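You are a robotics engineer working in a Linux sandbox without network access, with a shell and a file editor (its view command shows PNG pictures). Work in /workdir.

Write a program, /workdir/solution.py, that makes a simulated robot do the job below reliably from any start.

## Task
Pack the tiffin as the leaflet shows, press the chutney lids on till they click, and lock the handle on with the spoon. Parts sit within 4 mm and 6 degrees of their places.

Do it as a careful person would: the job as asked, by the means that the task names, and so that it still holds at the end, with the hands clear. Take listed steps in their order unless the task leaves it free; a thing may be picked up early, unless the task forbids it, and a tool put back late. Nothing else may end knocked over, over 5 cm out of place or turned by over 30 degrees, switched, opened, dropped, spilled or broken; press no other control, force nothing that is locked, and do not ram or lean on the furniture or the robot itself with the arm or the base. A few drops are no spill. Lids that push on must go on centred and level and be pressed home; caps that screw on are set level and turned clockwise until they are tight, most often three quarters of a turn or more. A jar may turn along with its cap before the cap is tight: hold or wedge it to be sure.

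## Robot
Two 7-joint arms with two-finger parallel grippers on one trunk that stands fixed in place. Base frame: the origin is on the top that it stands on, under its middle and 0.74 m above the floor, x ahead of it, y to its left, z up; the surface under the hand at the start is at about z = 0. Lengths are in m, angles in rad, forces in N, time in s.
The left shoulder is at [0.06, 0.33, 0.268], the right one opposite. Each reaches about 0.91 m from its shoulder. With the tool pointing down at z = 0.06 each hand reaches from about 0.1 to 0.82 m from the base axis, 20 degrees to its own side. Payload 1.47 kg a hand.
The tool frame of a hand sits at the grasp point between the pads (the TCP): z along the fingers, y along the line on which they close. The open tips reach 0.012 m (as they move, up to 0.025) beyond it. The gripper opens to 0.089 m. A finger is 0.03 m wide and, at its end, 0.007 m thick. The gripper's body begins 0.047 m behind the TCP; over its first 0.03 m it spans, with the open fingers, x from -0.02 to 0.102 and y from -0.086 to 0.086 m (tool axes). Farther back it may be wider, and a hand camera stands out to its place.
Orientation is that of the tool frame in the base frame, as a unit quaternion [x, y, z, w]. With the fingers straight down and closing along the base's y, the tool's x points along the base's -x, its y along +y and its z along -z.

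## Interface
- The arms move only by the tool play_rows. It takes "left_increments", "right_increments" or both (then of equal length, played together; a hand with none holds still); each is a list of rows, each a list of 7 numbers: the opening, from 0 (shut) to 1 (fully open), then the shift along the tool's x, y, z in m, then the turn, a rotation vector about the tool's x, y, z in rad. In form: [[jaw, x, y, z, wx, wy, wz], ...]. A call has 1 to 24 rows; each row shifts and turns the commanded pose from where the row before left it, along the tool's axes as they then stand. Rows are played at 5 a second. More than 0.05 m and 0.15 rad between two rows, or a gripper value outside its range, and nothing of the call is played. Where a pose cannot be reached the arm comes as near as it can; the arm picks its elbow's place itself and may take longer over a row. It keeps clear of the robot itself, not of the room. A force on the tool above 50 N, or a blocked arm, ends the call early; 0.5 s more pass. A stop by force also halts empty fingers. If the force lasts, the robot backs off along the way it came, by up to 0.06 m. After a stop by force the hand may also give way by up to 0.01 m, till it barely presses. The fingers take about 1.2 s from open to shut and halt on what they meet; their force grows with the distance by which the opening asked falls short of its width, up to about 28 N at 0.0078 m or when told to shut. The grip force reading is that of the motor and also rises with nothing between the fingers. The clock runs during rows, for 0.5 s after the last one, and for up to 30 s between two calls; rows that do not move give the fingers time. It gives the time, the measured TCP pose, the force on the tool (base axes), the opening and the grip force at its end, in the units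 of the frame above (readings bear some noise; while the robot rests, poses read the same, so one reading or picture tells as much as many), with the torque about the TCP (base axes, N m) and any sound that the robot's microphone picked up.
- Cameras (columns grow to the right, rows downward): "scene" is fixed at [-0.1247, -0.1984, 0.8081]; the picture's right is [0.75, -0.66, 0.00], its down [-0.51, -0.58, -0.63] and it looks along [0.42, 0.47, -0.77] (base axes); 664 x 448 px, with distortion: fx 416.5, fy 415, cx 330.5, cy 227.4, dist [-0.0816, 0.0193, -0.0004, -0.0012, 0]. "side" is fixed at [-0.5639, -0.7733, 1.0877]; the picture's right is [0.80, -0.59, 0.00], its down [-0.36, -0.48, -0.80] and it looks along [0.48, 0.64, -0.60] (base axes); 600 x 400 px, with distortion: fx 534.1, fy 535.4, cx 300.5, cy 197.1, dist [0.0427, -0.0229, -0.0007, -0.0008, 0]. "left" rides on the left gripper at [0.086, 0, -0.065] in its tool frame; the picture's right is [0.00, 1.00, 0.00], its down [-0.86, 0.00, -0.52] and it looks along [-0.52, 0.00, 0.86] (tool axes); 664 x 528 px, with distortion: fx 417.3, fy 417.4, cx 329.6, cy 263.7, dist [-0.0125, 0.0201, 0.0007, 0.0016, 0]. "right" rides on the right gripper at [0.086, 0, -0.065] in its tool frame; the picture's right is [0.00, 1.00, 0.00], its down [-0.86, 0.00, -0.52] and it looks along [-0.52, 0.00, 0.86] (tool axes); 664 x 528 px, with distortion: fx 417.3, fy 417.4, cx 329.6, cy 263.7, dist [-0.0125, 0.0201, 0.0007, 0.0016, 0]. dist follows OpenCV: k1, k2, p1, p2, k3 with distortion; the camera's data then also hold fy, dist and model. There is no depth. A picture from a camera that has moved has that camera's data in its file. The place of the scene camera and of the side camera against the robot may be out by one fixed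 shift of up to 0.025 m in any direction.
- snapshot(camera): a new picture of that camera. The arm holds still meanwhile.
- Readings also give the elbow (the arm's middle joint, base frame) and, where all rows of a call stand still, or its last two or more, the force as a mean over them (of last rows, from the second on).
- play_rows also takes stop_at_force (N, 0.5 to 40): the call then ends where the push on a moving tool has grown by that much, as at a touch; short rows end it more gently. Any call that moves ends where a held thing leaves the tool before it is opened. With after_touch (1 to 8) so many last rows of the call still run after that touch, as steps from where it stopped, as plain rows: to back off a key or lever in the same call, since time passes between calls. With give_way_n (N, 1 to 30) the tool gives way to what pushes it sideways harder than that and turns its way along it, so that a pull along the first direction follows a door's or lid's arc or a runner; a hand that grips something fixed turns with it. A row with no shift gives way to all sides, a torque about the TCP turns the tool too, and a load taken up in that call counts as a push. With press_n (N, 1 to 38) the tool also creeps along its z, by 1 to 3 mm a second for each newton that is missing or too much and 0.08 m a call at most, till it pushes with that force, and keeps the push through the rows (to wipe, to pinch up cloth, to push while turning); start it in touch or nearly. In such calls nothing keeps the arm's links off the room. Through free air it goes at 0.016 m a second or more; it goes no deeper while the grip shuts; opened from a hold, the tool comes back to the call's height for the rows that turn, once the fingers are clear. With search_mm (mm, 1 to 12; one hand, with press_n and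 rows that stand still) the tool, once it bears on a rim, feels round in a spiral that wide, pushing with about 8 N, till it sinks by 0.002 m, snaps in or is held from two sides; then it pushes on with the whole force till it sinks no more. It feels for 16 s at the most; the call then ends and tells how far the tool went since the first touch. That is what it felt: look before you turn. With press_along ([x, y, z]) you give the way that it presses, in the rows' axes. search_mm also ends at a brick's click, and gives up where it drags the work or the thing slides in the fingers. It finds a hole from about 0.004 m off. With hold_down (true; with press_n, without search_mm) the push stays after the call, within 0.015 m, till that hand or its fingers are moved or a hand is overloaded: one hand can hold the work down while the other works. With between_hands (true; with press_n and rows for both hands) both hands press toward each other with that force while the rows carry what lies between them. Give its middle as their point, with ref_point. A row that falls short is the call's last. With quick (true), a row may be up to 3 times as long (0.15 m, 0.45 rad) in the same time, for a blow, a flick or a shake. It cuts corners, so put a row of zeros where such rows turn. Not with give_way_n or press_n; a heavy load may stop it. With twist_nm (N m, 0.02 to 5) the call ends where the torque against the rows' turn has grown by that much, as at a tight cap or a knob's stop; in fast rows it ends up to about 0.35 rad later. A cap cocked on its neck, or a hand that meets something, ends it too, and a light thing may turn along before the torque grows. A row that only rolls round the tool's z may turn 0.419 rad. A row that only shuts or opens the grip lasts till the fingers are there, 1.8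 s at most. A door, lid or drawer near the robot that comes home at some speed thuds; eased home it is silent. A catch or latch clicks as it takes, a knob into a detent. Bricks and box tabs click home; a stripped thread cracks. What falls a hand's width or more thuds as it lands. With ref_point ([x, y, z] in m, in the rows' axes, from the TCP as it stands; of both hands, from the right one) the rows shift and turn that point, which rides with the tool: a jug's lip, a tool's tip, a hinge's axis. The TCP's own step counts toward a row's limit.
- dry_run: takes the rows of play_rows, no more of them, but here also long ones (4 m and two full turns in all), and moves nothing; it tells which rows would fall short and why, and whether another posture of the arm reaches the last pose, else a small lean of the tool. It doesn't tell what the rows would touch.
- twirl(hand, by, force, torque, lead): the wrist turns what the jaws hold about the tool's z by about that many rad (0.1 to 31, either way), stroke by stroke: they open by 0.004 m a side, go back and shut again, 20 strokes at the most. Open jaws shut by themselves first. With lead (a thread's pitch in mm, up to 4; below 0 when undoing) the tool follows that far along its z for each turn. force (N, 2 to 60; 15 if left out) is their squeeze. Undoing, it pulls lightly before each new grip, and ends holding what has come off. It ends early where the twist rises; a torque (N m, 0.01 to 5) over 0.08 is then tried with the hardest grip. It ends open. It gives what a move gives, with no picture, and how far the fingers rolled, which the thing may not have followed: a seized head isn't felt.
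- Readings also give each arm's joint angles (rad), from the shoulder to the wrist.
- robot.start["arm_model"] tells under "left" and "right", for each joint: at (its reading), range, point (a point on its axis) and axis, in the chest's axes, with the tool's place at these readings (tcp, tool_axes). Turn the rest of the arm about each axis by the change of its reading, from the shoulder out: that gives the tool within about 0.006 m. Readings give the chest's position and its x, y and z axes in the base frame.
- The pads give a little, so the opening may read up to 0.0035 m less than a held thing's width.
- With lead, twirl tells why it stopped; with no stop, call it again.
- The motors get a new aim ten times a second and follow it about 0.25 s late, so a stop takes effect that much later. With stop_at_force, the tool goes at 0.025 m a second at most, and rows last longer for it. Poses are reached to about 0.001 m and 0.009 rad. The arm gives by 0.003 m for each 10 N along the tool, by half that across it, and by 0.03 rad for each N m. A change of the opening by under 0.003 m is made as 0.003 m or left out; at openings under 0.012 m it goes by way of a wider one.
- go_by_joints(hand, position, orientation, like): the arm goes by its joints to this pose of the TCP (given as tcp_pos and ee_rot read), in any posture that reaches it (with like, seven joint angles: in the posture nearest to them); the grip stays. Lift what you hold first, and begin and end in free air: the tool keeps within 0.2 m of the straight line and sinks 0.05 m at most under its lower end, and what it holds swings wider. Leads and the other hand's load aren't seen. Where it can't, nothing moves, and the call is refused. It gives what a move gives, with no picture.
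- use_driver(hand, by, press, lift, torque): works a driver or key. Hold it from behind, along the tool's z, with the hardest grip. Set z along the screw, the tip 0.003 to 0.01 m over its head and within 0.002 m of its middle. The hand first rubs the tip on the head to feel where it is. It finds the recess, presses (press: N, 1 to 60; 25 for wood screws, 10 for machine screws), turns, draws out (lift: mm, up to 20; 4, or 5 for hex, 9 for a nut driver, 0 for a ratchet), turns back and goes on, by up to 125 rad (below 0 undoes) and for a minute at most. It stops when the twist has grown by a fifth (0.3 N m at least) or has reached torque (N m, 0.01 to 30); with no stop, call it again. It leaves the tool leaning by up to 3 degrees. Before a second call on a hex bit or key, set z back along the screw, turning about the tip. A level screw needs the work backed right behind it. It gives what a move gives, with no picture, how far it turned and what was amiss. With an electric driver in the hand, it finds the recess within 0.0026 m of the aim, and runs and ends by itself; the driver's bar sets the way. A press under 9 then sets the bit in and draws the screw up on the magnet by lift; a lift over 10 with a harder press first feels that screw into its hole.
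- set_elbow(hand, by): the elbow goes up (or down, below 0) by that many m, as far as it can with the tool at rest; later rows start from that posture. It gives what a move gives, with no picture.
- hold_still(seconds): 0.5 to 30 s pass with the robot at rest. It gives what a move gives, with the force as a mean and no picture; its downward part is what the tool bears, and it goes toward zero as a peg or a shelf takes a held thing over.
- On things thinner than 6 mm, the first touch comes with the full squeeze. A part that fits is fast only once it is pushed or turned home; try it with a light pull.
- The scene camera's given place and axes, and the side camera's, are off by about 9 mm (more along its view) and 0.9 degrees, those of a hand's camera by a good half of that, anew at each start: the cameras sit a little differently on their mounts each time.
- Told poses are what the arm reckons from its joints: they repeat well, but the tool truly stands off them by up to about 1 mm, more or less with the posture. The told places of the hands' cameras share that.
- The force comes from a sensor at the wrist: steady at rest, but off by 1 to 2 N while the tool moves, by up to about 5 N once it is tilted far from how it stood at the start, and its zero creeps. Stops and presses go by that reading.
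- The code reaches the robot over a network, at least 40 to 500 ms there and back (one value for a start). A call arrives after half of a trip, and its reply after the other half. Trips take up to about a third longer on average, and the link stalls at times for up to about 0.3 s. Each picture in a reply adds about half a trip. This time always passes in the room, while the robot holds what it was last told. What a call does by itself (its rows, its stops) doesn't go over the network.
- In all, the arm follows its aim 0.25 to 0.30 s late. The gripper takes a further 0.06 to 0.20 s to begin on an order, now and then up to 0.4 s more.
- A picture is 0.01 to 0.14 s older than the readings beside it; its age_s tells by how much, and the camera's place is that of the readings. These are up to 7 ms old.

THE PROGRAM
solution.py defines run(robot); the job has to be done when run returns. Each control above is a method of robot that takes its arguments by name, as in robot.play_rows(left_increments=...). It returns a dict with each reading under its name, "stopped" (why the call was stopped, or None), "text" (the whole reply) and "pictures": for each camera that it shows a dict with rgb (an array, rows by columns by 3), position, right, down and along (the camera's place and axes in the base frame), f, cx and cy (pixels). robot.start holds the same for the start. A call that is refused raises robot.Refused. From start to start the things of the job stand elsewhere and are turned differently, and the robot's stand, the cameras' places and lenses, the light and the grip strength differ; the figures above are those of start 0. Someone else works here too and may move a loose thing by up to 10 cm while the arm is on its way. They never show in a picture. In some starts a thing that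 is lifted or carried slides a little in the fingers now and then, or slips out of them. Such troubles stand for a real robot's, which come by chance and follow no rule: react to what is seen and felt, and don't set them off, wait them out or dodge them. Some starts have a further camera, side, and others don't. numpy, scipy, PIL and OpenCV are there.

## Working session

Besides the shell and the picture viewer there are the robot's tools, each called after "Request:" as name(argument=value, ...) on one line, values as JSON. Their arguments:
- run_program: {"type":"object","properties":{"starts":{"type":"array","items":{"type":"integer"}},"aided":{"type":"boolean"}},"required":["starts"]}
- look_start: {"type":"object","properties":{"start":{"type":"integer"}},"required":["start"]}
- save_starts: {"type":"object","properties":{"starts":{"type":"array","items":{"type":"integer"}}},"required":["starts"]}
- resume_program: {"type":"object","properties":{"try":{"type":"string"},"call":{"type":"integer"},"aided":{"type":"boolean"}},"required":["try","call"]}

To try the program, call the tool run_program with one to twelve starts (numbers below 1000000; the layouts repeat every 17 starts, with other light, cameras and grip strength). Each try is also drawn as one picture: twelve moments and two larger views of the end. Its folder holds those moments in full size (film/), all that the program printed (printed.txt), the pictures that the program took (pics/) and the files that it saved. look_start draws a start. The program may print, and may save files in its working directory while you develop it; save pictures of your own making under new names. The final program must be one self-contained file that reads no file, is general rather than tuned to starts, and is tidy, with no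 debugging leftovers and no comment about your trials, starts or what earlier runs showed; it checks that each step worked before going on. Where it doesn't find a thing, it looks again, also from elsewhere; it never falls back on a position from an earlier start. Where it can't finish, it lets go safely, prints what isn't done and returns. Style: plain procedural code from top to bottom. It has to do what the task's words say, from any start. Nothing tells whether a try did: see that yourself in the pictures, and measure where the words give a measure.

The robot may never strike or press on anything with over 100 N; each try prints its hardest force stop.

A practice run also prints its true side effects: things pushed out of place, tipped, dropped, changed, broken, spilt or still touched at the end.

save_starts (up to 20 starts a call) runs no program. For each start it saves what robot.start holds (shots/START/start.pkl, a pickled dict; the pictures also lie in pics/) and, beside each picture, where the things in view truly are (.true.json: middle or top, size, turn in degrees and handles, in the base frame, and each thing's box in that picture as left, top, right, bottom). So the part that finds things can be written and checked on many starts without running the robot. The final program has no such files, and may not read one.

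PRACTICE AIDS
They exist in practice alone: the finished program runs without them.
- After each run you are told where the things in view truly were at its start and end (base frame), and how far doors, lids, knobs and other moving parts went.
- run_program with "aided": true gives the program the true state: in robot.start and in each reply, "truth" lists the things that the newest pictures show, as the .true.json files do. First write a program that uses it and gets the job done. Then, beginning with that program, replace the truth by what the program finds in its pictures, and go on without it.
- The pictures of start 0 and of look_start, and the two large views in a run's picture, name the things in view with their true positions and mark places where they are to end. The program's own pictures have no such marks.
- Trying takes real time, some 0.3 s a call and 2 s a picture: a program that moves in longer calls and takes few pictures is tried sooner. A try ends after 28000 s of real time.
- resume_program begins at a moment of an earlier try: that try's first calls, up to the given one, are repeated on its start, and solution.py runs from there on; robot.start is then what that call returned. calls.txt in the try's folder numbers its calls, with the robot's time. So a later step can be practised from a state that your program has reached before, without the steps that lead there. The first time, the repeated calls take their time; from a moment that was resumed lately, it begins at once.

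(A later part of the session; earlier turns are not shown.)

```bash
cd /workdir && cat src/m9*.py
```

```text
# ---------------------------------------------------------------- keeping track of the parts

def hulls_of(kind, pose):
    return [moved(pose, np.vstack([ring(radius, 0), ring(radius, top)]) + (x, y, 0))
            for x, y, radius, top in SHAPES[kind]["plan"]]


def past_the_stack(part, pictures):
    """The pictures without what the stack's wall and uprights hide of a part."""
    carrier, top = state["parts"]["carrier"], top_vessel()
    uprights = [] if part is carrier else [moved(carrier["pose"], upright * MM) for upright in UPRIGHTS]
    walls = [] if top is carrier or top is part else [(top["pose"], top["form"]["top"] - MM)]
    return [dict(masked(picture, uprights), walls=walls) for picture in pictures]


def locate(part, pictures, shift, rise=0.0):
    """A standing part's pose, or None if the pictures do not show it near its known place."""
    form, views = part["form"], past_the_stack(part, pictures)
    pose = fit(form, part["pose"], views, level_spread(form, shift, rise))
    score = edge_score(form, pose, views)
    if part["tint"] != "steel" or not part["packed"]:
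        score *= min(1, 2.5 * tint_score(form, part["tint"], pose, views))
    note("track", part["name"], round(score, 2), "moved", (untwist(inverse(part["pose"]) @ pose) * 1000).round(1), "true", off_truth(part, pose), state["tag"])  #DBG
    return pose if score > 0.35 else None


def track(part, pictures, shift, rise=0.0):
    """Brings a standing part's pose up to date; False if it is not there."""
    pose = locate(part, pictures, shift, rise)
    if pose is not None:
        relocate(part, pose)
    return pose is not None


def look_at(hand, spot, distance, headings):
    """A picture of a spot from near each of some headings."""
    pictures = []
    for wanted in headings:
        near = wanted + np.array([0, 25, -25, 50, -50, 75, -75]) * DEG
        pictures += look_from(hand, [eye_on(spot, distance + more, heading, pitch)
                                     for more, pitch in ((0, 0), (0.05, 0), (0.05, 0.25), (0.05, -0.3)) for heading in near])
    return pictures


def inspect_stack(hand):
    """Measures the carrier and what lies open in it from two sides, and searches for whatever is missing."""
    carrier, top = state["parts"]["carrier"], top_vessel()
    take_over(hand)
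    for _ in range(3):
        state["tag"] = "inspect"  #DBG
        sides = sorted(yaw_of(carrier["pose"]) + np.array([90, -90]) * DEG, key=lambda side: np.cos(side - yaw_of(tool_now(hand))))
        pictures = look_at(hand, moved(carrier["pose"], (0, 0, 0.07)), 0.255, sides)
        if track(carrier, pictures, 1.5 * MM, 0.7 * MM) and (top is carrier or track(top, pictures, 1.5 * MM, 0.7 * MM)):
            break
        find_again(top, hand)
    else:
        return False
    state["measured by"] = hand
    lidded = [part["host"] for part in open_parts()]
    for part in open_parts():
        if part["name"] in lidded:
            continue
        if not (track(part, pictures, (1.5 if part["tint"] == "steel" else 3) * MM, 0.7 * MM) or track(part, pictures, 7 * MM)):
            part["packed"] = False
            if not find_again(part, hand):
                return False
        elif part["kind"] == "lid":
            state["parts"][part["host"]]["pose"] = part["pose"] @ inverse(part["place"])
    return True


def find_again(part, hand):
    """Looks for a part that is not where it was: round its last place first, then all over the table."""
    last, room, carrier, top = part["pose"], state["room"], state["parts"]["carrier"], top_vessel()
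    state["tag"] = "search"  #DBG
    for phase in range(3):
        if phase:
            pictures = [picture for side in (OTHER[hand], hand) for picture in survey(side, 2 * phase)]
            box = (0.0, room["front"], room["left"] - 1.15, room["left"])
        else:
            pictures = look_at(hand, last[:3, 3], 0.36, yaw_of(tool_now(hand)) + np.array([180, 60, -60]) * DEG)
            box = box_round(last, 0.14)
        levels = [(box, last[2, 3])] if part is top else [(box, floor) for floor in {0, RESTS_AT.get(part["kind"], 0)}]
        if part["tint"] != "steel":
            levels.append((box_round(top["pose"], 0.04), top["pose"][2, 3] + 6 * MM))
        others = [other for other in known_parts((part["name"],)) if not other["packed"]] + open_parts() * (part is not top)
        views = pictures if part is top else past_the_stack(part, pictures)
        sightings = [sighting for level in levels for sighting in detect(part["kind"], part["tint"], views, *level, 6)]
        for score, pose in sorted(sightings, key=lambda sighting: -sighting[0]):
            note("search", part["name"], phase, round(score, 2), pose[:3, 3], off_truth(part, pose), level=int(score < 0.45))  #DBG
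            if score > 0.45 and not overlaps(part["kind"], pose, others):
                if part is top:
                    pose = pose @ at(yaw=np.pi * (pose[:3, 0] @ last[:3, 0] < 0))
                    part, pose = carrier, pose @ inverse(last) @ carrier["pose"]
                relocate(part, pose)
                return True
    return False


# ---------------------------------------------------------------- picking up and setting down

def take_over(hand):
    state["at work"] = hand
    return park(OTHER[hand])


def reach(hand, joints):
    """Travels to a posture with an empty hand; one that cannot be reached is left out of later plans."""
    arrived = travel(hand, joints)
    if not arrived:
        state["refused"].append((hand, joints))
    return arrived


def within_reach(hand, tools):
    """Whether the robot would let the tool glide from where it is through some poses."""
    poses = [state["aim"][hand]] + tools
    rows = [[state["jaw"][hand], *untwist(inverse(a) @ b)] for a, b in zip(poses, poses[1:])]
    possible = "fall short" not in call("dry_run", **{hand + "_increments": rows})["text"]
    if not possible:
        state["refused"].append((hand, joints_now(hand)))
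    return possible


def rehearse(part, plan):
    """Goes a plan's way backward with the empty hand, so that it meets with no refusal once it holds the part."""
    hand, seat = plan["hand"], target_of(part, plan)
    route = find_route(hand, plan["over_part"], plan["over_seat"], plan["laden"], surroundings(hand, (part["name"],)),
                       part["kind"] != "spoon")
    if not route:
        note("no laden route", part["name"], level=0)  #DBG
        state["refused"] += [(hand, plan["over_part"]), (hand, plan["over_seat"])]
        return False
    plan["route"] = [plan["over_part"]] + route
    set_jaw(hand, plan["wide"])
    return (reach(hand, plan["over_seat"])
            and within_reach(hand, [pose @ plan["tool"] for pose in way_in(part, plan["tool"], seat, plan["spot"] is None)])
            and all(reach(hand, joints) for joints in plan["route"][-2::-1])
            and within_reach(hand, [part["pose"] @ plan["pick_turn"] @ plan["tool"]]))


def target_of(part, plan):
    return (seat_of(part) if plan["spot"] is None else plan["spot"]) @ plan["seat_turn"]


def rise_to(hand, height):
    aim = state["aim"][hand]
    return glide(hand, raised(aim, max(height - aim[2, 3], 3 * MM)))


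def height_of(hand, joints):
    return joint_frames(hand, joints)[7][2, 3]


def withdraw(hand, opening, joints):
    """Opens the fingers and lifts the tool to the height that it has in a posture."""
    set_jaw(hand, opening)
    rise_to(hand, height_of(hand, joints))


def pick_up(part, plan):
    """Looks at the part under the hand and shuts the fingers on it; False, with the hand back up, if that fails."""
    hand = plan["hand"]
    part["pose"] = part["pose"] @ plan["pick_turn"]
    glide(hand, raised(part["pose"] @ plan["tool"], 0.056))
    state["tag"] = "pick " + part["name"]  #DBG
    pose = locate(part, [take_picture(hand)], (1 if part["packed"] else 4) * MM)
    if pose is None:
        part["lost"] = not part["packed"]
        withdraw(hand, plan["wide"], plan["over_part"])
        return False
    if not part["packed"]:
        part["pose"] = pose
    low = part["pose"] @ plan["tool"]
    if glide(hand, raised(low, 0.035)) and not glide(hand, low, 2.5 * MM, 4):
        glide(hand, raised(tool_now(hand), 1.5 * MM))
    if (tool_now(hand) - low)[2, 3] < 3.5 * MM:
        # The dividers keep the fingers above the middle of a laddu, where its width is uncertain.
        steps = 3 if part["packed"] and part["kind"] == "laddu" else 1
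        for opening in plan["tight"] - 3.2 * MM * np.arange(steps):
            set_jaw(hand, opening)
            note("grip", part["name"], opening_now(hand), state["now"][hand + "_grasp_force"], force_now(hand))  #DBG
            if opening_now(hand) > opening + MM:
                break
        if steps > 1 or abs(opening_now(hand) - plan["width"]) < 2.5 * MM:
            plan["held"], plan["drop"] = inverse(plan["tool"]), drop_of(part, plan["tool"])
            return True
    state["refused"].append((hand, plan["over_part"]))
    withdraw(hand, plan["wide"], plan["over_part"])
    return False


def measure_hold(part, plan):
    """Finds out how a part sits in the fingers and where its seat is; False if the fingers have lost it."""
    hand, form, kind = plan["hand"], part["form"], part["kind"]
    state["tag"] = "hold " + part["name"]  #DBG
    picture, tool, pinch = take_picture(hand), state["aim"][hand], at(z=0.015)
    if kind == "roll":
        form = dict(form, bodies=[form["bodies"][0] * (1, opening_now(hand) / 0.028, 1)])
    turns = {"laddu": (0, 0, 0), "roll": (0, 2, 1), "pot": (0.3, 1, 0), "lid": (0.3, 1, 0), "spoon": (0.3, 1, 1)}.get(kind, (1, 2, 1))
    spread = np.r_[np.array([2, 1, 0.7]) * MM * (0.3 if kind == "spoon" else 1), np.array(turns) * DEG]
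    pose = fit(form, tool @ plan["held"], [picture], spread, tool @ pinch)
    score = edge_score(form, pose, [picture])
    note("hold", part["name"], round(score, 2), "off grip", (untwist(plan["tool"] @ inverse(tool) @ pose) * 1000).round(1), "true", off_truth(part, pose), opening_now(hand))  #DBG
    if score < 0.35 or abs(opening_now(hand) - plan["width"]) > 3 * MM:
        return False
    slide = untwist(inverse(tool @ pinch) @ pose @ plan["tool"] @ pinch) * (1, 0, 1, 0, 1, 0)
    if kind in ("spoon", "pot", "lid"):
        plan["held"] = inverse(tool) @ pose
    elif np.linalg.norm(slide[:3]) > 2.5 * MM or abs(slide[4]) > 2 * DEG:
        plan["held"] = pinch @ twist(slide) @ inverse(plan["tool"] @ pinch)
    if plan["spot"] is not None:
        return True
    host, past = state["parts"][part["host"]], [masked(picture, hulls_of(kind, pose))]
    return locate(host, past, MM) is not None if host["kind"] == "carrier" else track(host, past, 0.7 * MM)


def tool_over_seat(part, plan, height):
    """The tool pose that holds a part that far over its seat."""
    return raised(target_of(part, plan), height) @ inverse(plan["held"])


def deliver(part, plan):
    """Carries the held part along the plan's route and seats it; False if it is lost or stopped on the way."""
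    hand = plan["hand"]
    if not all(travel(hand, joints, part["name"], plan["laden"]) for joints in plan["route"][1:]):
        return False
    if part["kind"] == "spoon" and plan["spot"] is None:
        return thread_spoon(part, plan)
    height = state["aim"][hand][2, 3]
    for _ in range(2):
        if lower(part, plan):
            return True
        rise_to(hand, height)
    return False


def put_back(part, plan):
    """Returns a part that could not be seated to where it was taken from, or else sets it down where the hand is."""
    hand = plan["hand"]
    if opening_now(hand) > plan["width"] - 3 * MM:
        back = dict(plan, spot=part["pose"], seat_turn=at())
        if travel(hand, plan["over_part"], part["name"], plan["laden"]) and glide(hand, tool_over_seat(part, back, 0.04)):
            set_down(part, back)
        else:
            glide(hand, raised(state["aim"][hand], 0.02 - state["aim"][hand][2, 3]), 2.5 * MM, 3)
    elif state["slipped at"] is not None:
        part["pose"] = at(*(state["slipped at"] @ plan["held"])[:2, 3])
    withdraw(hand, plan["loose"], plan["over_part"])


def set_down(part, plan):
    """Feels a held part down onto its seat; where it catches on the way, it is tried again a little to either side."""
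    hand, drop = plan["hand"], plan["drop"] * (plan["spot"] is None)
    seat = seat_of(part)
    for side in (0, 1, -1, 2, -2, 3, -3):
        aside = at(*seat[:3, 0] * side * MM)
        if side:
            short = (tool_now(hand) - tool_over_seat(part, plan, 0))[2, 3]
            glide(hand, raised(state["aim"][hand], 3 * MM))
            glide(hand, aside @ tool_over_seat(part, plan, short + 5 * MM))
        if glide(hand, aside @ tool_over_seat(part, plan, drop or 4 * MM), 2.5 * MM, 4) and not drop:
            glide(hand, aside @ tool_over_seat(part, plan, -3.5 * MM), 0.6 * MM, 2.5)
        short = (tool_now(hand) - tool_over_seat(part, plan, drop))[2, 3]
        note("lowered", part["name"], side, round(short * 1000, 1), force_now(hand))  #DBG
        if short < 3 * MM:
            return True
    return False


def lower(part, plan):
    """Lowers a held part onto its seat; False if it is lost or stopped on the way."""
    hand = plan["hand"]
    height = (state["aim"][hand] - tool_over_seat(part, plan, 0))[2, 3]
    for height in [height - 3 * MM] + [0.047] * bool(part["tint"] != "steel" and height > 0.06):
        if not (glide(hand, tool_over_seat(part, plan, height)) and measure_hold(part, plan)
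                and glide(hand, tool_over_seat(part, plan, height + 2.5 * MM))):
            return False
    return set_down(part, plan)


def move_part(part, plan):
    """Carries a plan out. A pot or a laddu that is in its tin already is only shifted."""
    hand = plan["hand"]
    if not pick_up(part, plan):
        return False
    state["slipped at"] = None
    if part["packed"] and part["kind"] != "lid":
        glide(hand, at(*(seat_of(part) - part["pose"])[:2, 3], 0.7 * MM) @ tool_now(hand), 0.7 * MM, 2.5)
    else:
        part["packed"] = False
        rise_to(hand, height_of(hand, plan["over_part"]))
        if not deliver(part, plan):
            state["tag"] = "failed"; take_picture(plan["hand"]); note("FAILED", part["name"], off_truth(part, seat_of(part)), level=0)  #DBG
            put_back(part, plan)
            part["lost"] = True
            return False
    withdraw(hand, plan["loose"], plan["over_seat"])
    part.update(pose=target_of(part, dict(plan, seat_turn=at())), packed=plan["spot"] is None)
    return True


def is_seated(part):
    """Whether a part is packed and needs no setting right."""
    if part["kind"] == "lid":
        return part["packed"] and part["clicked"]
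    movable = part["kind"] in ("pot", "laddu") and part["name"] not in [other["host"] for other in open_parts()]
    return part["packed"] and not (movable and apart(seat_of(part), part["pose"]) > part["play"])


def try_to_seat(part):
    """Makes one attempt at taking a part to its place; False if there is no way left to try."""
    for _ in range(20):
        plan = make_plan(part, seat_of(part))
        if not part["packed"] and (plan["cost"] == np.inf or len(state["refused"]) > 8):
            plan = min(plan, plan_relay(part), key=lambda choice: choice["cost"])
        note("plan", part["name"], round(plan["cost"], 1), plan.get("hand"), plan.get("over_part"), plan.get("over_seat"), plan.get("spot") is not None)  #DBG
        if plan["cost"] == np.inf:
            break
        if state["measured by"] != plan["hand"] and plan["spot"] is None:
            if not inspect_stack(plan["hand"]):
                break
        elif take_over(plan["hand"]) and rehearse(part, plan):
            state["heard"] = []
            if move_part(part, plan) and part["packed"] and part["kind"] == "lid":
                part["clicked"] = any(clicked() or press_home(part) for _ in range(3))
            return True
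    return False


def clicked():
    return any("snap" in sound or "click" in sound for sound in state["heard"])


def press_home(lid):
    """Presses on a lid with shut fingers, harder step by step, until it clicks."""
    plan = plan_press(lid)
    if plan["cost"] == np.inf:
        return False
    hand = plan["hand"]
    take_over(hand)
    set_jaw(hand, 0)
    if not reach(hand, plan["over"]):
        return False
    height = state["aim"][hand][2, 3]
    if glide(hand, raised(plan["low"], 6 * MM), 2.5 * MM, 5):
        glide(hand, raised(plan["low"], -3 * MM), 0.6 * MM, 2.5)
        touch, here, free, give = state["aim"][hand], tool_now(hand), force_now(hand), np.zeros(2)
        note("touch", ((here - plan["low"])[:3, 3] * 1000).round(1), tilt_of(plan["low"]))  #DBG
        for _ in range(18):
            drift, push = (tool_now(hand) - here)[:3, 3], force_now(hand) - free
            note("press", push, (drift * 1000).round(1), (untwist(inverse(here) @ tool_now(hand))[3:] / DEG).round(1))  #DBG
            if clicked() or push[2] > 39 or drift[2] < -5 * MM:
                break
            # The loaded arm bends sideways as well; the aim leads against that, so that the pot is not dragged.
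            error = drift[:2] - 0.15 * MM * push[:2]
            give += 0.4 * error
            aim = state["aim"][hand]
            if not play(hand, [untwist(inverse(aim) @ at(*(-give - 0.7 * error), -2.3 * MM) @ aim).tolist()]):
                break
        back = untwist(inverse(state["aim"][hand]) @ raised(touch, 3 * MM))
        play(hand, [(back / 8).tolist()] * 8)
    rise_to(hand, height)
    return clicked()


def thread_spoon(part, plan):
    """Slides the held spoon through both uprights; where its tip butts, it is tried a little higher or lower."""
    def tool_at(out, up=1.5 * MM):
        return seat_of(part) @ at(out, 0, up) @ inverse(plan["held"])

    hand = plan["hand"]
    for out in (SPOON_RUN, SPOON_RUN - 4 * MM):
        if not (glide(hand, tool_at(out, 12 * MM), stop=3) and measure_hold(part, plan)):
            return False
    for face in (0.0645, -0.0615):
        out, measured = face + 0.094 - part["place"][0, 3], plan["held"]
        for droop, swerve in [(0.3, 0), (1.8, 0), (-1.2, 0), (3.3, 0), (-2.7, 0), (4.8, 0), (6.3, 0), (2, 3), (2, -3)]:
            plan["held"] = measured @ BOWL @ twist(np.array([0, 0, 0, 0, -droop, swerve]) / 167) @ inverse(BOWL)
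            glide(hand, tool_at(out + 3 * MM), 4 * MM, 4)
            through = glide(hand, tool_at(out - 9 * MM), 0.8 * MM, 1.5)
            note("poke", face, droop, swerve, through, force_now(hand), off_truth(part, tool_now(hand) @ plan["held"]))  #DBG
            if through:
                break
            glide(hand, at(*seat_of(part)[:3, 0] * 6 * MM) @ state["aim"][hand])
        else:
            glide(hand, tool_at(SPOON_RUN + 4 * MM))
            return False
    glide(hand, tool_at(0, 0.5 * MM), MM, 2)
    return True


def pack(part):
    """Takes a part to its place and sees to it that it, and all else that lies open in the carrier, sits right."""
    state["refused"] = []
    for _ in range(12):
        amiss = next((other for other in [part] + open_parts() if not is_seated(other)), None)
        if amiss is None:
            return True
        play = amiss["play"]
        amiss["play"] = min(play + 0.5 * MM * amiss["packed"], TOLERANCE)
        if not try_to_seat(amiss):
            if play == TOLERANCE:
                break
            amiss["play"] = TOLERANCE
            note("no way", amiss["name"], level=-1)  #DBG
        elif (amiss.pop("lost", False) and not find_again(amiss, state["at work"])) or not inspect_stack(state["at work"]):
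            break
        note(amiss["name"], state["at work"][0], "seen", (untwist(inverse(seat_of(amiss)) @ amiss["pose"]) * 1000).round(1)[:3], "true", true_in_carrier(amiss), level=0)  #DBG
    return False


def choose_spoon_side():
    """Turns the carrier's frame so that the spoon goes in from the end that is easier to reach."""
    parts = state["parts"]
    carrier, spoon, costs = parts["carrier"], parts["spoon"], []
    state["parts"] = {"carrier": carrier, "spoon": spoon}
    for _ in range(2):
        carrier["pose"] = carrier["pose"] @ at(yaw=np.pi)
        cost = make_plan(spoon, seat_of(spoon))["cost"]
        costs.append((cost if cost < np.inf else 10 + plan_relay(spoon)["cost"], carrier["pose"]))
    carrier["pose"] = min(costs, key=lambda pair: pair[0])[1]
    state["parts"] = parts


def run(robot):
    state.clear()
    state.update({"robot": robot, "now": dict(robot.start), "refused": [], "at work": "right", "measured by": None,
                  "mount": dict.fromkeys(HANDS, np.zeros(6)), "balance": dict.fromkeys(HANDS, np.ones(3)),
                  "jaw": dict.fromkeys(HANDS, 1.0), "heard": [], "chance": np.random.default_rng(0)})
    state["aim"] = {hand: tool_now(hand) for hand in HANDS}
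    state["parts"] = {name: {"name": name, "kind": kind, "tint": tint, "form": SHAPES[kind], "host": host,
                             "place": at(*np.multiply(place, MM)), "pose": None, "packed": kind == "carrier",
                             "clicked": False, "play": 1.8 * MM}
                      for name, kind, tint, host, place in LEAFLET}
    pictures = look_round_the_room()
    for phase in range(3):
        for hand in HANDS:
            pictures += survey(hand, phase)
            calibrate(hand, pictures)
        if find_parts(pictures):
            break
    posts = posts_of_things(())
    state["room"].update(bare=measure_room(pictures)["bare"], clutter=(posts[:, 1] - posts[:, 2]).min() - 0.13)
    choose_spoon_side()
    for part in list(state["parts"].values())[1:]:
        if not pack(part):
            print("Not done:", part["name"])
            break
```

```bash
cd /workdir && cat src/m1*.py src/m2*.py src/m6*.py src/dbg.py
```

```text
# ---------------------------------------------------------------- the arms and the room around them

SHOULDER = {"left": np.array([0.06, 0.33, 0.268]), "right": np.array([0.06, -0.33, 0.268])}
SENSE = {"left": -1, "right": 1}
LINKS = np.array([(0, 0, 0), (0, 0, 0), (0, 0, 0), (0.0525, 0, 0.293), (-0.0775, 0, 0.3425), (0, 0, 0),
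                  (-0.076, 0, 0.097)])
FLANGE = at(z=0.1498, yaw=np.pi)
LOWEST = np.array([-2.9, -1.3, -2.9, 0.6, -2.92, -1.5, -2.92])
HIGHEST = np.array([2.9, 1.75, 2.9, 3.08, 2.92, 2.9, 2.92])
# Ways to hold an arm: the swings of the wrist round the tool's axis, and the way the upper arm leans (0 for either).
# In all but the first the wrist is turned over, which brings the hand close to its own shoulder.
STANCES = [((0.0, 0.2, -0.2, 0.4, -0.4, 0.6, -0.6, 0.85, -0.85), 0)] + [
    ((2.7 * side, 2.5 * side, 2.3 * side), lean) for side in (1, -1) for lean in (1, -1)]
LENS = np.array([0.086, 0, -0.065])
# Balls (joint, place, radius) that cover an arm: the shoulder and upper arm, the elbow and forearm, the wrist.
ARM_BALLS = ((1, (0, 0.045, 0.03), 0.07), (1, (0, -0.045, 0.03), 0.07), (2, (0, 0, 0.15), 0.06),
             (3, (0, 0, 0), 0.09), (3, (-0.03, 0.07, 0), 0.075), (3, (-0.0775, 0, 0.08), 0.08), (3, (-0.0775, 0, 0.2), 0.06),
             (4, (0, 0, 0), 0.07), (4, (0, 0.053, -0.012), 0.05), (6, (0, 0, -0.1), 0.052))
# The camera's pole and the feet of the two arms.
TRUNK_BALLS = np.array([(0, 0, 0.03, 0.055), (0.025, 0, 0.09, 0.048)]
                       + [(-0.01 - 0.13 * t, 0, 0.13 + 0.55 * t, 0.04) for t in np.linspace(0, 1, 12)]
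                       + [(*SHOULDER[hand][:2], z, 0.055 if z else 0.066) for hand in HANDS for z in np.arange(5) * 0.05])


def joint_frames(hand, joints):
    """The frames of the seven joints and of the tool."""
    result, current = [], frame(SHOULDER[hand], np.eye(3))
    for index, angle in enumerate(joints):
        current = current @ frame(LINKS[index], rot_y(angle) if index % 2 else rot_z(SENSE[hand] * angle))
        result.append(current)
    return result + [current @ FLANGE]


def joints_for(hand, tool, swing, lean=0):
    """Joint angles for a tool pose, with the wrist swung that far round the tool's axis; None if out of reach."""
    flange = tool @ inverse(FLANGE)
    shoulder = moved(inverse(flange), SHOULDER[hand])
    roll = (np.pi - np.arctan2(shoulder[1], shoulder[0]) + swing) % (2 * np.pi) - np.pi
    wrist = flange[:3, :3] @ rot_z(-roll)
    span = wrist.T @ (flange[:3, 3] - SHOULDER[hand]) - LINKS[6]
    upper, fore = np.linalg.norm(LINKS[3:5], axis=1)
    bend = (span @ span - upper ** 2 - fore ** 2) / (2 * upper * fore)
    if abs(bend) > 1:
        return None
    elbow = np.arccos(bend) + np.arcsin(LINKS[3, 0] / upper) - np.arcsin(LINKS[4, 0] / fore)
    across, _, along = rot_y(-elbow) @ LINKS[3] + LINKS[4]
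    if abs(span[1]) > 0.97 * abs(across):
        return None
    turn = np.arcsin(-span[1] / across)
    if abs(swing) > 2:
        turn = np.copysign(np.pi, turn) - turn
    nod = np.arctan2(across * np.cos(turn), along) - np.arctan2(span[0], span[2])
    nod = (nod + 2) % (2 * np.pi) - 2
    axes = wrist @ rot_y(-nod) @ rot_z(-turn) @ rot_y(-elbow)
    lean = lean or -np.sign(axes[2, 0])
    spin = np.arctan2(lean * axes[2, 1], -lean * axes[2, 0]) if np.hypot(*axes[2, :2]) > 0.02 else 0.0
    axes = axes @ rot_z(-spin)
    joints = np.array([np.arctan2(-axes[0, 1], axes[1, 1]), np.arctan2(-axes[2, 0], axes[2, 2]),
                       spin, elbow, turn, nod, roll])
    joints[::2] *= SENSE[hand]
    return joints if np.all(joints > LOWEST) and np.all(joints < HIGHEST) else None


def stance_of(hand, joints):
    turn = SENSE[hand] * joints[4]
    return STANCES[0 if abs(turn) < np.pi / 2 else 1 + 2 * int(turn > 0) + int(joints[1] < 0)]


def tip_reach(opening):
    """How far the fingertips stand beyond the TCP."""
    return np.sqrt(0.055 ** 2 - (opening / 2 - 0.0089) ** 2) - 0.030


def hand_balls(opening):
    """Balls (x, y, z, radius) that cover the gripper and its camera, in the tool frame."""
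    half, tip = opening / 2, tip_reach(opening)
    finger = np.array([(0.009, half + 0.003, tip - 0.006, 0.006), (-0.009, half + 0.003, tip - 0.006, 0.006),
                       (0, half + 0.004, tip - 0.02, 0.012), (0, half + 0.008, tip - 0.045, 0.013),
                       (0, half + 0.024, -0.036, 0.012), (0, min(half + 0.037, 0.073), -0.054, 0.014),
                       (0, 0.018, -0.082, 0.04)])
    body = [(0, 0, -0.12, 0.045), (0, 0, -0.17, 0.045), (0.089, 0, -0.082, 0.024), (0.055, 0, -0.1, 0.02),
            (-0.04, 0, -0.098, 0.025)]
    return np.vstack([finger, finger * (1, -1, 1, 1), body])


def arm_balls(hand, joints, tool_balls):
    """Balls that cover an arm's links, and those of its tool, in the base frame."""
    frames = joint_frames(hand, joints)
    links = np.array([(*moved(frames[index], place), radius) for index, place, radius in ARM_BALLS])
    return links, np.c_[moved(frames[7], tool_balls[:, :3]), tool_balls[:, 3]]


def gap_between(first, second):
    distance = np.linalg.norm(first[:, None, :3] - second[None, :, :3], axis=2)
    return (distance - first[:, None, 3] - second[None, :, 3]).min()


def surroundings(hand, ignore=(), other_joints=None):
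    """What a hand has to keep clear of: the other arm as balls, and things as posts (x, y, radius, top)."""
    other = OTHER[hand]
    arm = arm_balls(other, joints_now(other) if other_joints is None else other_joints, hand_balls(FULL_OPEN))
    return np.vstack(arm), posts_of_things(ignore)


def clearance(hand, joints, tool_balls, around):
    """The least gap between an arm in this posture and everything around it. Gaps to the arms count less."""
    links, tool = arm_balls(hand, joints, tool_balls)
    balls = np.vstack([links[2:], tool])
    x, y, z, radius = balls.T
    room, posts = state["room"], around[1]
    gaps = [room["front"] - x, room["left"] - y, np.maximum(y - room["clutter"], z - 0.19)]
    for foot, low, high in room["leaflets"]:
        gaps.append(np.maximum.reduce([low - y, y - high, z - 0.28, 0.875 * (foot - x) + 0.484 * z]))
    level = np.hypot(x - posts[:, :1], y - posts[:, 1:2]) - posts[:, 2:3]
    gaps.extend(np.maximum(level, z - posts[:, 3:]))
    to_arms = min(gap_between(balls, around[0]) - 0.005, gap_between(balls[5:], links[:3]) + 0.008)
    return min((np.min(gaps, axis=0) - radius).min(), gap_between(balls[1:], TRUNK_BALLS), 0.6 * to_arms)


def doubt_about(hand, joints):
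    """A cost for how near a posture is to those that the robot has refused."""
    offsets = [np.abs(joints - other) for side, other in state["refused"] if side == hand]
    return sum(np.inf if offset.max() < 0.1 else 0.7 * (offset[:6].max() < 0.4) for offset in offsets)


def postures(hand, stance, tools, tool_balls, around, margin=0.004):
    """Yields (cost, joint angles at the first pose) for every swing of the wrist in which all the poses are clear."""
    swings, lean = stance
    for swing in swings:
        chain, least = [], 1.0
        for tool in tools:
            joints = joints_for(hand, tool, swing, lean)
            if joints is None or (chain and abs(joints[6] - chain[-1][6]) > 1.5):
                break
            least = min(least, clearance(hand, joints, tool_balls, around))
            if least < margin:
                break
            chain.append(joints)
        else:
            doubt = doubt_about(hand, chain[0])
            if doubt < np.inf:
                yield abs(swing - swings[0]) + 0.01 / (least - margin + 0.004) + doubt, chain[0]
            if least > 0.025 and not doubt:
                return


def best_posture(hand, stance, tool, tool_balls, around, margin=0.004):
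    found = postures(hand, stance, [tool], tool_balls, around, margin)
    return min(found, key=lambda posture: posture[0], default=(0, None))[1]


def stretch_is_clear(hand, start, end, tool_balls, around, steady):
    """Whether the arm can go by its joints between two postures, no closer to things than at the ends."""
    if steady:
        first, middle, last = (joint_frames(hand, joints)[7][2, :3] for joints in (start, (start + end) / 2, end))
        if np.linalg.norm(middle - (first + last) / 2) > 0.15:
            return False
    if any(doubt_about(hand, joints) == np.inf for joints in pieces(hand, start, end)[:-1]):
        return False
    needed = min(0.014, *(clearance(hand, joints, tool_balls, around) - 0.002 for joints in (start, end)))
    count = int(sweep(start, end) / 0.02) + 2
    steps = sorted(np.linspace(0, 1, count + 1)[1:-1], key=lambda step: abs(step - 0.5))
    return all(clearance(hand, start + (end - start) * step, tool_balls, around) > needed for step in steps)


def sweep(start, end):
    """Roughly how far the arm's links move between two postures."""
    return np.abs(end - start) @ (0.5, 0.5, 0.3, 0.4, 0.2, 0.2, 0.12)


def pieces(hand, start, end):
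    """The postures that cut a stretch into pieces on which the tool neither strays nor sinks far."""
    middle = (start + end) / 2
    first, between, last = (joint_frames(hand, joints)[7][:3, 3] for joints in (start, middle, end))
    if np.linalg.norm(between - (first + last) / 2) < 0.15 and between[2] > min(first[2], last[2]) - 0.03:
        return [end]
    return pieces(hand, start, middle) + pieces(hand, middle, end)


def stations(hand, ends, tool_balls, around):
    """Yields postures to pass through: straight over the two ends first, then anywhere."""
    ends = [(stance_of(hand, joints), joint_frames(hand, joints)[7]) for joints in ends]
    for height in (0.14, 0.22, 0.28, 0.35):
        for stance, tool in ends:
            if tool[2, 3] < height - 0.01:
                yield best_posture(hand, stance, raised(tool, height - tool[2, 3]), tool_balls, around)
    chance, first, last = state["chance"], ends[0][1][:2, 3], ends[1][1][:2, 3]
    for stance, tool in ends * 300:
        place = first + chance.random() * (last - first) + chance.normal(0, 0.08, 2)
        turned = frame((*place, chance.uniform(0.12, 0.38)), rot_z(chance.normal(0, 1.2)) @ tool[:3, :3])
        yield best_posture(hand, stance, turned, tool_balls, around, 0.02)


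def find_route(hand, start, goal, tool_balls, around, steady, roundabout=False):
    """Postures that lead clear of everything from one posture to another, or None."""
    def link(chains, joints):
        nearest = sorted(chains, key=lambda chain: sweep(chain[-1], joints) + 0.1 * len(chain))[:3]
        return next((chain + [joints] for chain in nearest
                     if stretch_is_clear(hand, chain[-1], joints, tool_balls, around, steady)), None)

    if not roundabout and stretch_is_clear(hand, start, goal, tool_balls, around, steady):
        return pieces(hand, start, goal)
    outward, homeward = [[start]], [[goal]]
    for joints in itertools.islice(stations(hand, (start, goal), tool_balls, around), 8 * roundabout, None):
        if joints is not None:
            out, home = link(outward, joints), link(homeward, joints)
            if out and home:
                chain = out + home[-2::-1]
                return [piece for a, b in zip(chain, chain[1:]) for piece in pieces(hand, a, b)]
            if out or home:
                (outward if out else homeward).append(out or home)
    return None




# ---------------------------------------------------------------- moving

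def call(name, **arguments):
    reply = getattr(state["robot"], name)(**arguments)
    state["now"].update(reply)
    state["heard"] += [line for line in reply["text"].splitlines() if line.startswith("heard")]
    if "left the tool" in (reply["stopped"] or ""):
        state["slipped at"] = tool_now(state["at work"])
    odd_lines(name, reply)  #DBG
    return reply


def joints_now(hand):
    return np.array(state["now"][hand + "_joint angles"], float)


def tool_now(hand):
    now = state["now"]
    return frame(now[hand + "_tcp_pos"], Rotation.from_quat(now[hand + "_ee_rot"]).as_matrix())


def opening_now(hand):
    return float(state["now"][hand + "_grip_width"])


def force_now(hand):
    return np.array(state["now"][hand + "_ft_force"], float)


def play(hand, rows, **more):
    """Plays rows and keeps count of the commanded pose; False if the call was stopped."""
    stopped = call("play_rows", **{hand + "_increments": [[state["jaw"][hand], *row] for row in rows]}, **more)["stopped"]
    for row in rows:
        state["aim"][hand] = state["aim"][hand] @ twist(row)
    if stopped:
        state["aim"][hand] = tool_now(hand)
    return not stopped


def set_jaw(hand, opening):
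    state["jaw"][hand] = opening / FULL_OPEN
    for _ in range(3):
        if play(hand, [[0.0] * 6] * 3):
            break


def glide(hand, goal, step=5 * MM, stop=8.0):
    """Moves the tool straight to a pose in rows of about that step; False if a push of stop newtons ends it early."""
    free = force_now(hand)
    for _ in range(12):
        start = state["aim"][hand]
        whole = untwist(inverse(start) @ goal)
        count = int(max(np.linalg.norm(whole[:3]) / step, np.linalg.norm(whole[3:]) / 0.04 + 1))
        poses = [start @ twist(whole * share) for share in np.linspace(0, 1, count + 1)[:25]]
        if not play(hand, [untwist(inverse(a) @ b).tolist() for a, b in zip(poses, poses[1:])], stop_at_force=stop):
            note("glide stop", ((tool_now(hand) - goal)[:3, 3] * 1000).round(1), force_now(hand))  #DBG
            if "row's line" in state["now"]["stopped"]:
                gone = moved(inverse(start), tool_now(hand)[:3, 3])
                state["aim"][hand] = start @ twist(whole * (gone @ whole[:3]) / (whole[:3] @ whole[:3]))
            return False
        lag = (tool_now(hand) - poses[-1])[:3, 3]
        if np.linalg.norm(lag) > 1.9 * MM and np.linalg.norm(force_now(hand) - free) < 1.5:
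            note("REBASE", (lag * 1000).round(1))  #DBG
            state["aim"][hand] = at(*lag) @ poses[-1]
        elif count <= 24:
            note("glide", (goal[:3, 3] * 1000).round(1), (untwist(inverse(goal) @ tool_now(hand)) * 1000).round(1), force_now(hand), opening_now(hand), level=2)  #DBG
            return True
    return False


def go_to_posture(hand, joints):
    tool = joint_frames(hand, joints)[7]
    try:
        reply = call("go_by_joints", hand=hand, position=tool[:3, 3].tolist(), like=joints.tolist(),
                     orientation=Rotation.from_matrix(tool[:3, :3]).as_quat().tolist())
    except state["robot"].Refused as refusal:
        note("refused", hand, joints, refusal)  #DBG
        state["refused"].append((hand, joints))
        return False
    note("go", hand, joints.round(2), np.abs(joints_now(hand) - joints).max().round(3), reply["stopped"], level=0 if reply["stopped"] else 2)  #DBG
    state["aim"][hand] = tool_now(hand) if reply["stopped"] else tool
    return not reply["stopped"]


def travel(hand, goal, load=None, laden=None):
    """Takes the arm through free air to a posture. load names a held part; laden are balls that cover it and the hand."""
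    tool_balls, around = laden if load else hand_balls(opening_now(hand)), surroundings(hand, (load,))
    for attempt in range(2):
        route = find_route(hand, joints_now(hand), goal, tool_balls, around, load not in (None, "spoon"), attempt > 0)
        note("route", hand, attempt, route and len(route), level=2 if route else 0)  #DBG
        if route and all(go_to_posture(hand, joints) for joints in route):
            return True
    return False


# ---------------------------------------------------------------- looking round

SIGHT = np.array([-0.33, 0, 0.944])
HEADINGS = np.arange(12) * 30 * DEG


def eye_on(spot, distance, heading, pitch=0.0, lean=0.0):
    """The tool pose from which the hand's camera sees a spot clear of the fingers."""
    axes = (tool_down(heading=heading, pitch=pitch) @ twist([0, 0, 0, lean, 0, 0]))[:3, :3]
    return frame(spot - axes @ (LENS + distance * SIGHT), axes)


def parking_posture(hand):
    """A posture that leans as far to the arm's own side as the room allows, with the shoulder's slim side inward."""
    for share in np.linspace(1, -0.1, 12):
        joints = np.array([-1.9, 0.4 * share, 1.9 - 1.2 * share, 1.55 - 0.3 * share, 0, 1.5, 0])
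        if clearance(hand, joints, hand_balls(FULL_OPEN), (TRUNK_BALLS, np.zeros((0, 4)))) > 0.035:
            break
    return joints


def park(hand):
    goal = state["parked"][hand]
    return np.abs(joints_now(hand) - goal).max() < 0.05 or travel(hand, goal)


def look_from(hand, tools):
    """Takes a picture from the first of some tool poses that the arm can get to."""
    around, stances = surroundings(hand), dict.fromkeys([stance_of(hand, joints_now(hand)), STANCES[0]])
    for stance, tool in itertools.product(stances, tools):
        joints = best_posture(hand, stance, tool, hand_balls(opening_now(hand)), around, margin=0.012)
        if joints is not None and travel(hand, joints):
            return [take_picture(hand)]
    return []


def look_round_the_room():
    """Each hand turns on the spot and takes pictures, before any arm goes anywhere."""
    pictures = []
    for hand in HANDS:
        joints, own = joints_now(hand), []
        for roll in np.copysign(1, joints[6]) * np.linspace(2.6, -2.6, 6):
            if go_to_posture(hand, np.r_[joints[:6], roll]) or not own:
                own.append(take_picture(hand))
        state["balance"][hand] = balance_colours(own)
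        for picture in own:
            correct(picture)
        pictures += own
    state["room"] = measure_room(pictures)
    state["parked"] = {hand: parking_posture(hand) for hand in HANDS}
    note("room", [state["room"][key] for key in ("front", "left", "leaflets")])  #DBG
    return pictures


def survey(hand, phase=0):
    """Pictures of the hand's side of the table, from all sorts of heights and angles."""
    manners = ((0.34, 0, 0), (0.36, -0.35, 0.2), (0.45, 0.2, -0.25), (0.33, -0.2, -0.25), (0.42, 0.1, 0.3))
    room, pictures = state["room"], []
    ends = (room["left"] - 0.14, room["left"] - 1.0)
    rows = np.linspace(ends[0], min(0.15, ends[0] - 0.3), 3) if hand == "left" else \
        np.linspace(ends[1], max(0.0, ends[1] + 0.3), 3)
    spots = [(x, y, 0) for index, y in enumerate(rows) for x in (0.17, 0.35, 0.52)[::1 - 2 * (index % 2)]]
    park(OTHER[hand])
    for index, spot in enumerate(spots, phase):
        distance, pitch, lean = manners[index % len(manners)]
        headings = sorted(HEADINGS, key=lambda heading: -np.cos(heading - 1.3 * index))
        pictures += look_from(hand, [eye_on(np.array(spot), distance + more, heading, pitch, lean)
                                     for more in (0, 0.05) for heading in headings])
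    return pictures


import pickle,time
np.set_printoptions(precision=4,suppress=True,linewidth=200)
def note(*a,level=1):
    t=state['now'].get('time_s',0) if 'now' in state else 0
    if level<0 or state.get('offline'):print(f'[{t:.0f}]',*a)
    if not state.get('offline'):
        with open('log.txt','a') as f:print(f'[{t:.1f}]',['!','',' '][max(level,0)],*a,file=f)
def keep(raw,reply,hand,tag=''):
    n=state['count']=state.get('count',-1)+1
    state['truth']=reply.get('truth')
    pickle.dump(dict(raw=raw,truth=reply.get('truth'),hand=hand,opening=opening_now(hand),tool=tool_now(hand),aim=state['aim'][hand],joints={h:joints_now(h) for h in HANDS},tag=tag,mount=state['mount'],balance=state['balance'],room=state.get('room'),parts={n:{k:v for k,v in q.items() if k!='form'} for n,q in state.get('parts',{}).items()},calls=state.get('calls'),jaw=state.get('jaw'),parked=state.get('parked'),aims=state['aim']),open(f'p{n:03d}.pkl','wb'))
    note('picture',n,hand,tag,level=2)
KNOWN=('every row','time_s','left_','right_','chest','head pan','left joints allow','right joints allow')
def odd_lines(name,reply):
    state['calls']=state.get('calls',0)+1
    state['truth']=reply.get('truth') or state.get('truth')
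    for l in reply.get('text','').splitlines():
        if l.strip() and not l.startswith(KNOWN) and name!='snapshot':note('said',name,l[:300])
TRUE_NAME={'carrier':'tiffin carrier','two-part tin':'two-part','four-part tin':'four-part','cover':'shallow','handle':'carrying','spoon':'locking','roll':'cheela roll','laddu':'laddu','lid':'chutney pot lid'}
def truth_of(part,pose):
    n=TRUE_NAME.get(part['kind']) or {'red':'tomato','green':'mint'}[part['tint']]
    T=[o for o in state.get('truth') or [] if o['name'].startswith(n)]
    return min(T,key=lambda o:np.linalg.norm(np.array(o['centre'])-moved(pose,(0,0,o['size'][2]/2))),default=None)
def off_truth(part,pose):
    o=truth_of(part,pose)
    if o is None:return None
    per=part['form']['period']/DEG
    d=(moved(inverse(pose),o['centre'])-(0,0,o['size'][2]/2))*1000
    if abs(d).max()>45 and part['name']=='red lid':return None
    return f"{d.round(1)} y{((o['yaw']-yaw_of(pose)/DEG+per/2)%per-per/2) if per else 0:.1f} t{o['tilt']}/{tilt_of(pose)/DEG:.0f}"
def true_in_carrier(part):
    c=state['parts']['carrier'];o=truth_of(c,c['pose'])
    if o is None:return None
    y=yaw_of(c['pose'])/DEG;T=at(*o['centre'][:2],0,(y+(o['yaw']-y+90)%180-90)*DEG);q=part;P=np.eye(4)
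    while q is not c:P=q['place']@P;q=state['parts'][q['host']]
    return off_truth(part,T@P)
def restore(robot,f):
    d=pickle.loads(f) if isinstance(f,bytes) else pickle.load(open(f,'rb'))
    state.update({"robot": robot, "now": dict(robot.start), "refused": [], "at work": d['hand'], "measured by": d['hand'], "mount": d['mount'], "balance": d['balance'],"jaw": d['jaw'], "heard": [], "chance": np.random.default_rng(0),'aim':d['aims'],'room':d['room'],'parked':d['parked'],'truth':d['truth'],'calls':d['calls'],'parts':{n:dict({'clicked':False,'play':0.0018},**{k:v for k,v in q.items() if k!='play'},form=SHAPES[q['kind']]) for n,q in d['parts'].items()}})
    for n,k,t,h,p in LEAFLET:state['parts'][n]['place']=at(*np.multiply(p,MM))
def summary():
    L=open('log.txt').read()
    print({k:L.count(k) for k in ('refused','FAILED','search','leant','left the tool','fall short','thud',' plan ') if k in L})
    if state.get('truth'):
        print('; '.join(l.split('! ')[1].split(' seen')[0].replace(' tin','').replace('first ','1').replace('second ','2').replace('third ','3').replace('fourth ','4')+l.split('true')[1].replace(' t0/0','').replace('/0','').replace(' y0.0','') for l in L.splitlines() if ' seen ' in l).replace('  ',' ').replace('  ',' '))
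if 'run' in globals():
    real_run=run
    def run(robot):
        try:real_run(robot)
        except StopIteration:pass
        summary()
```

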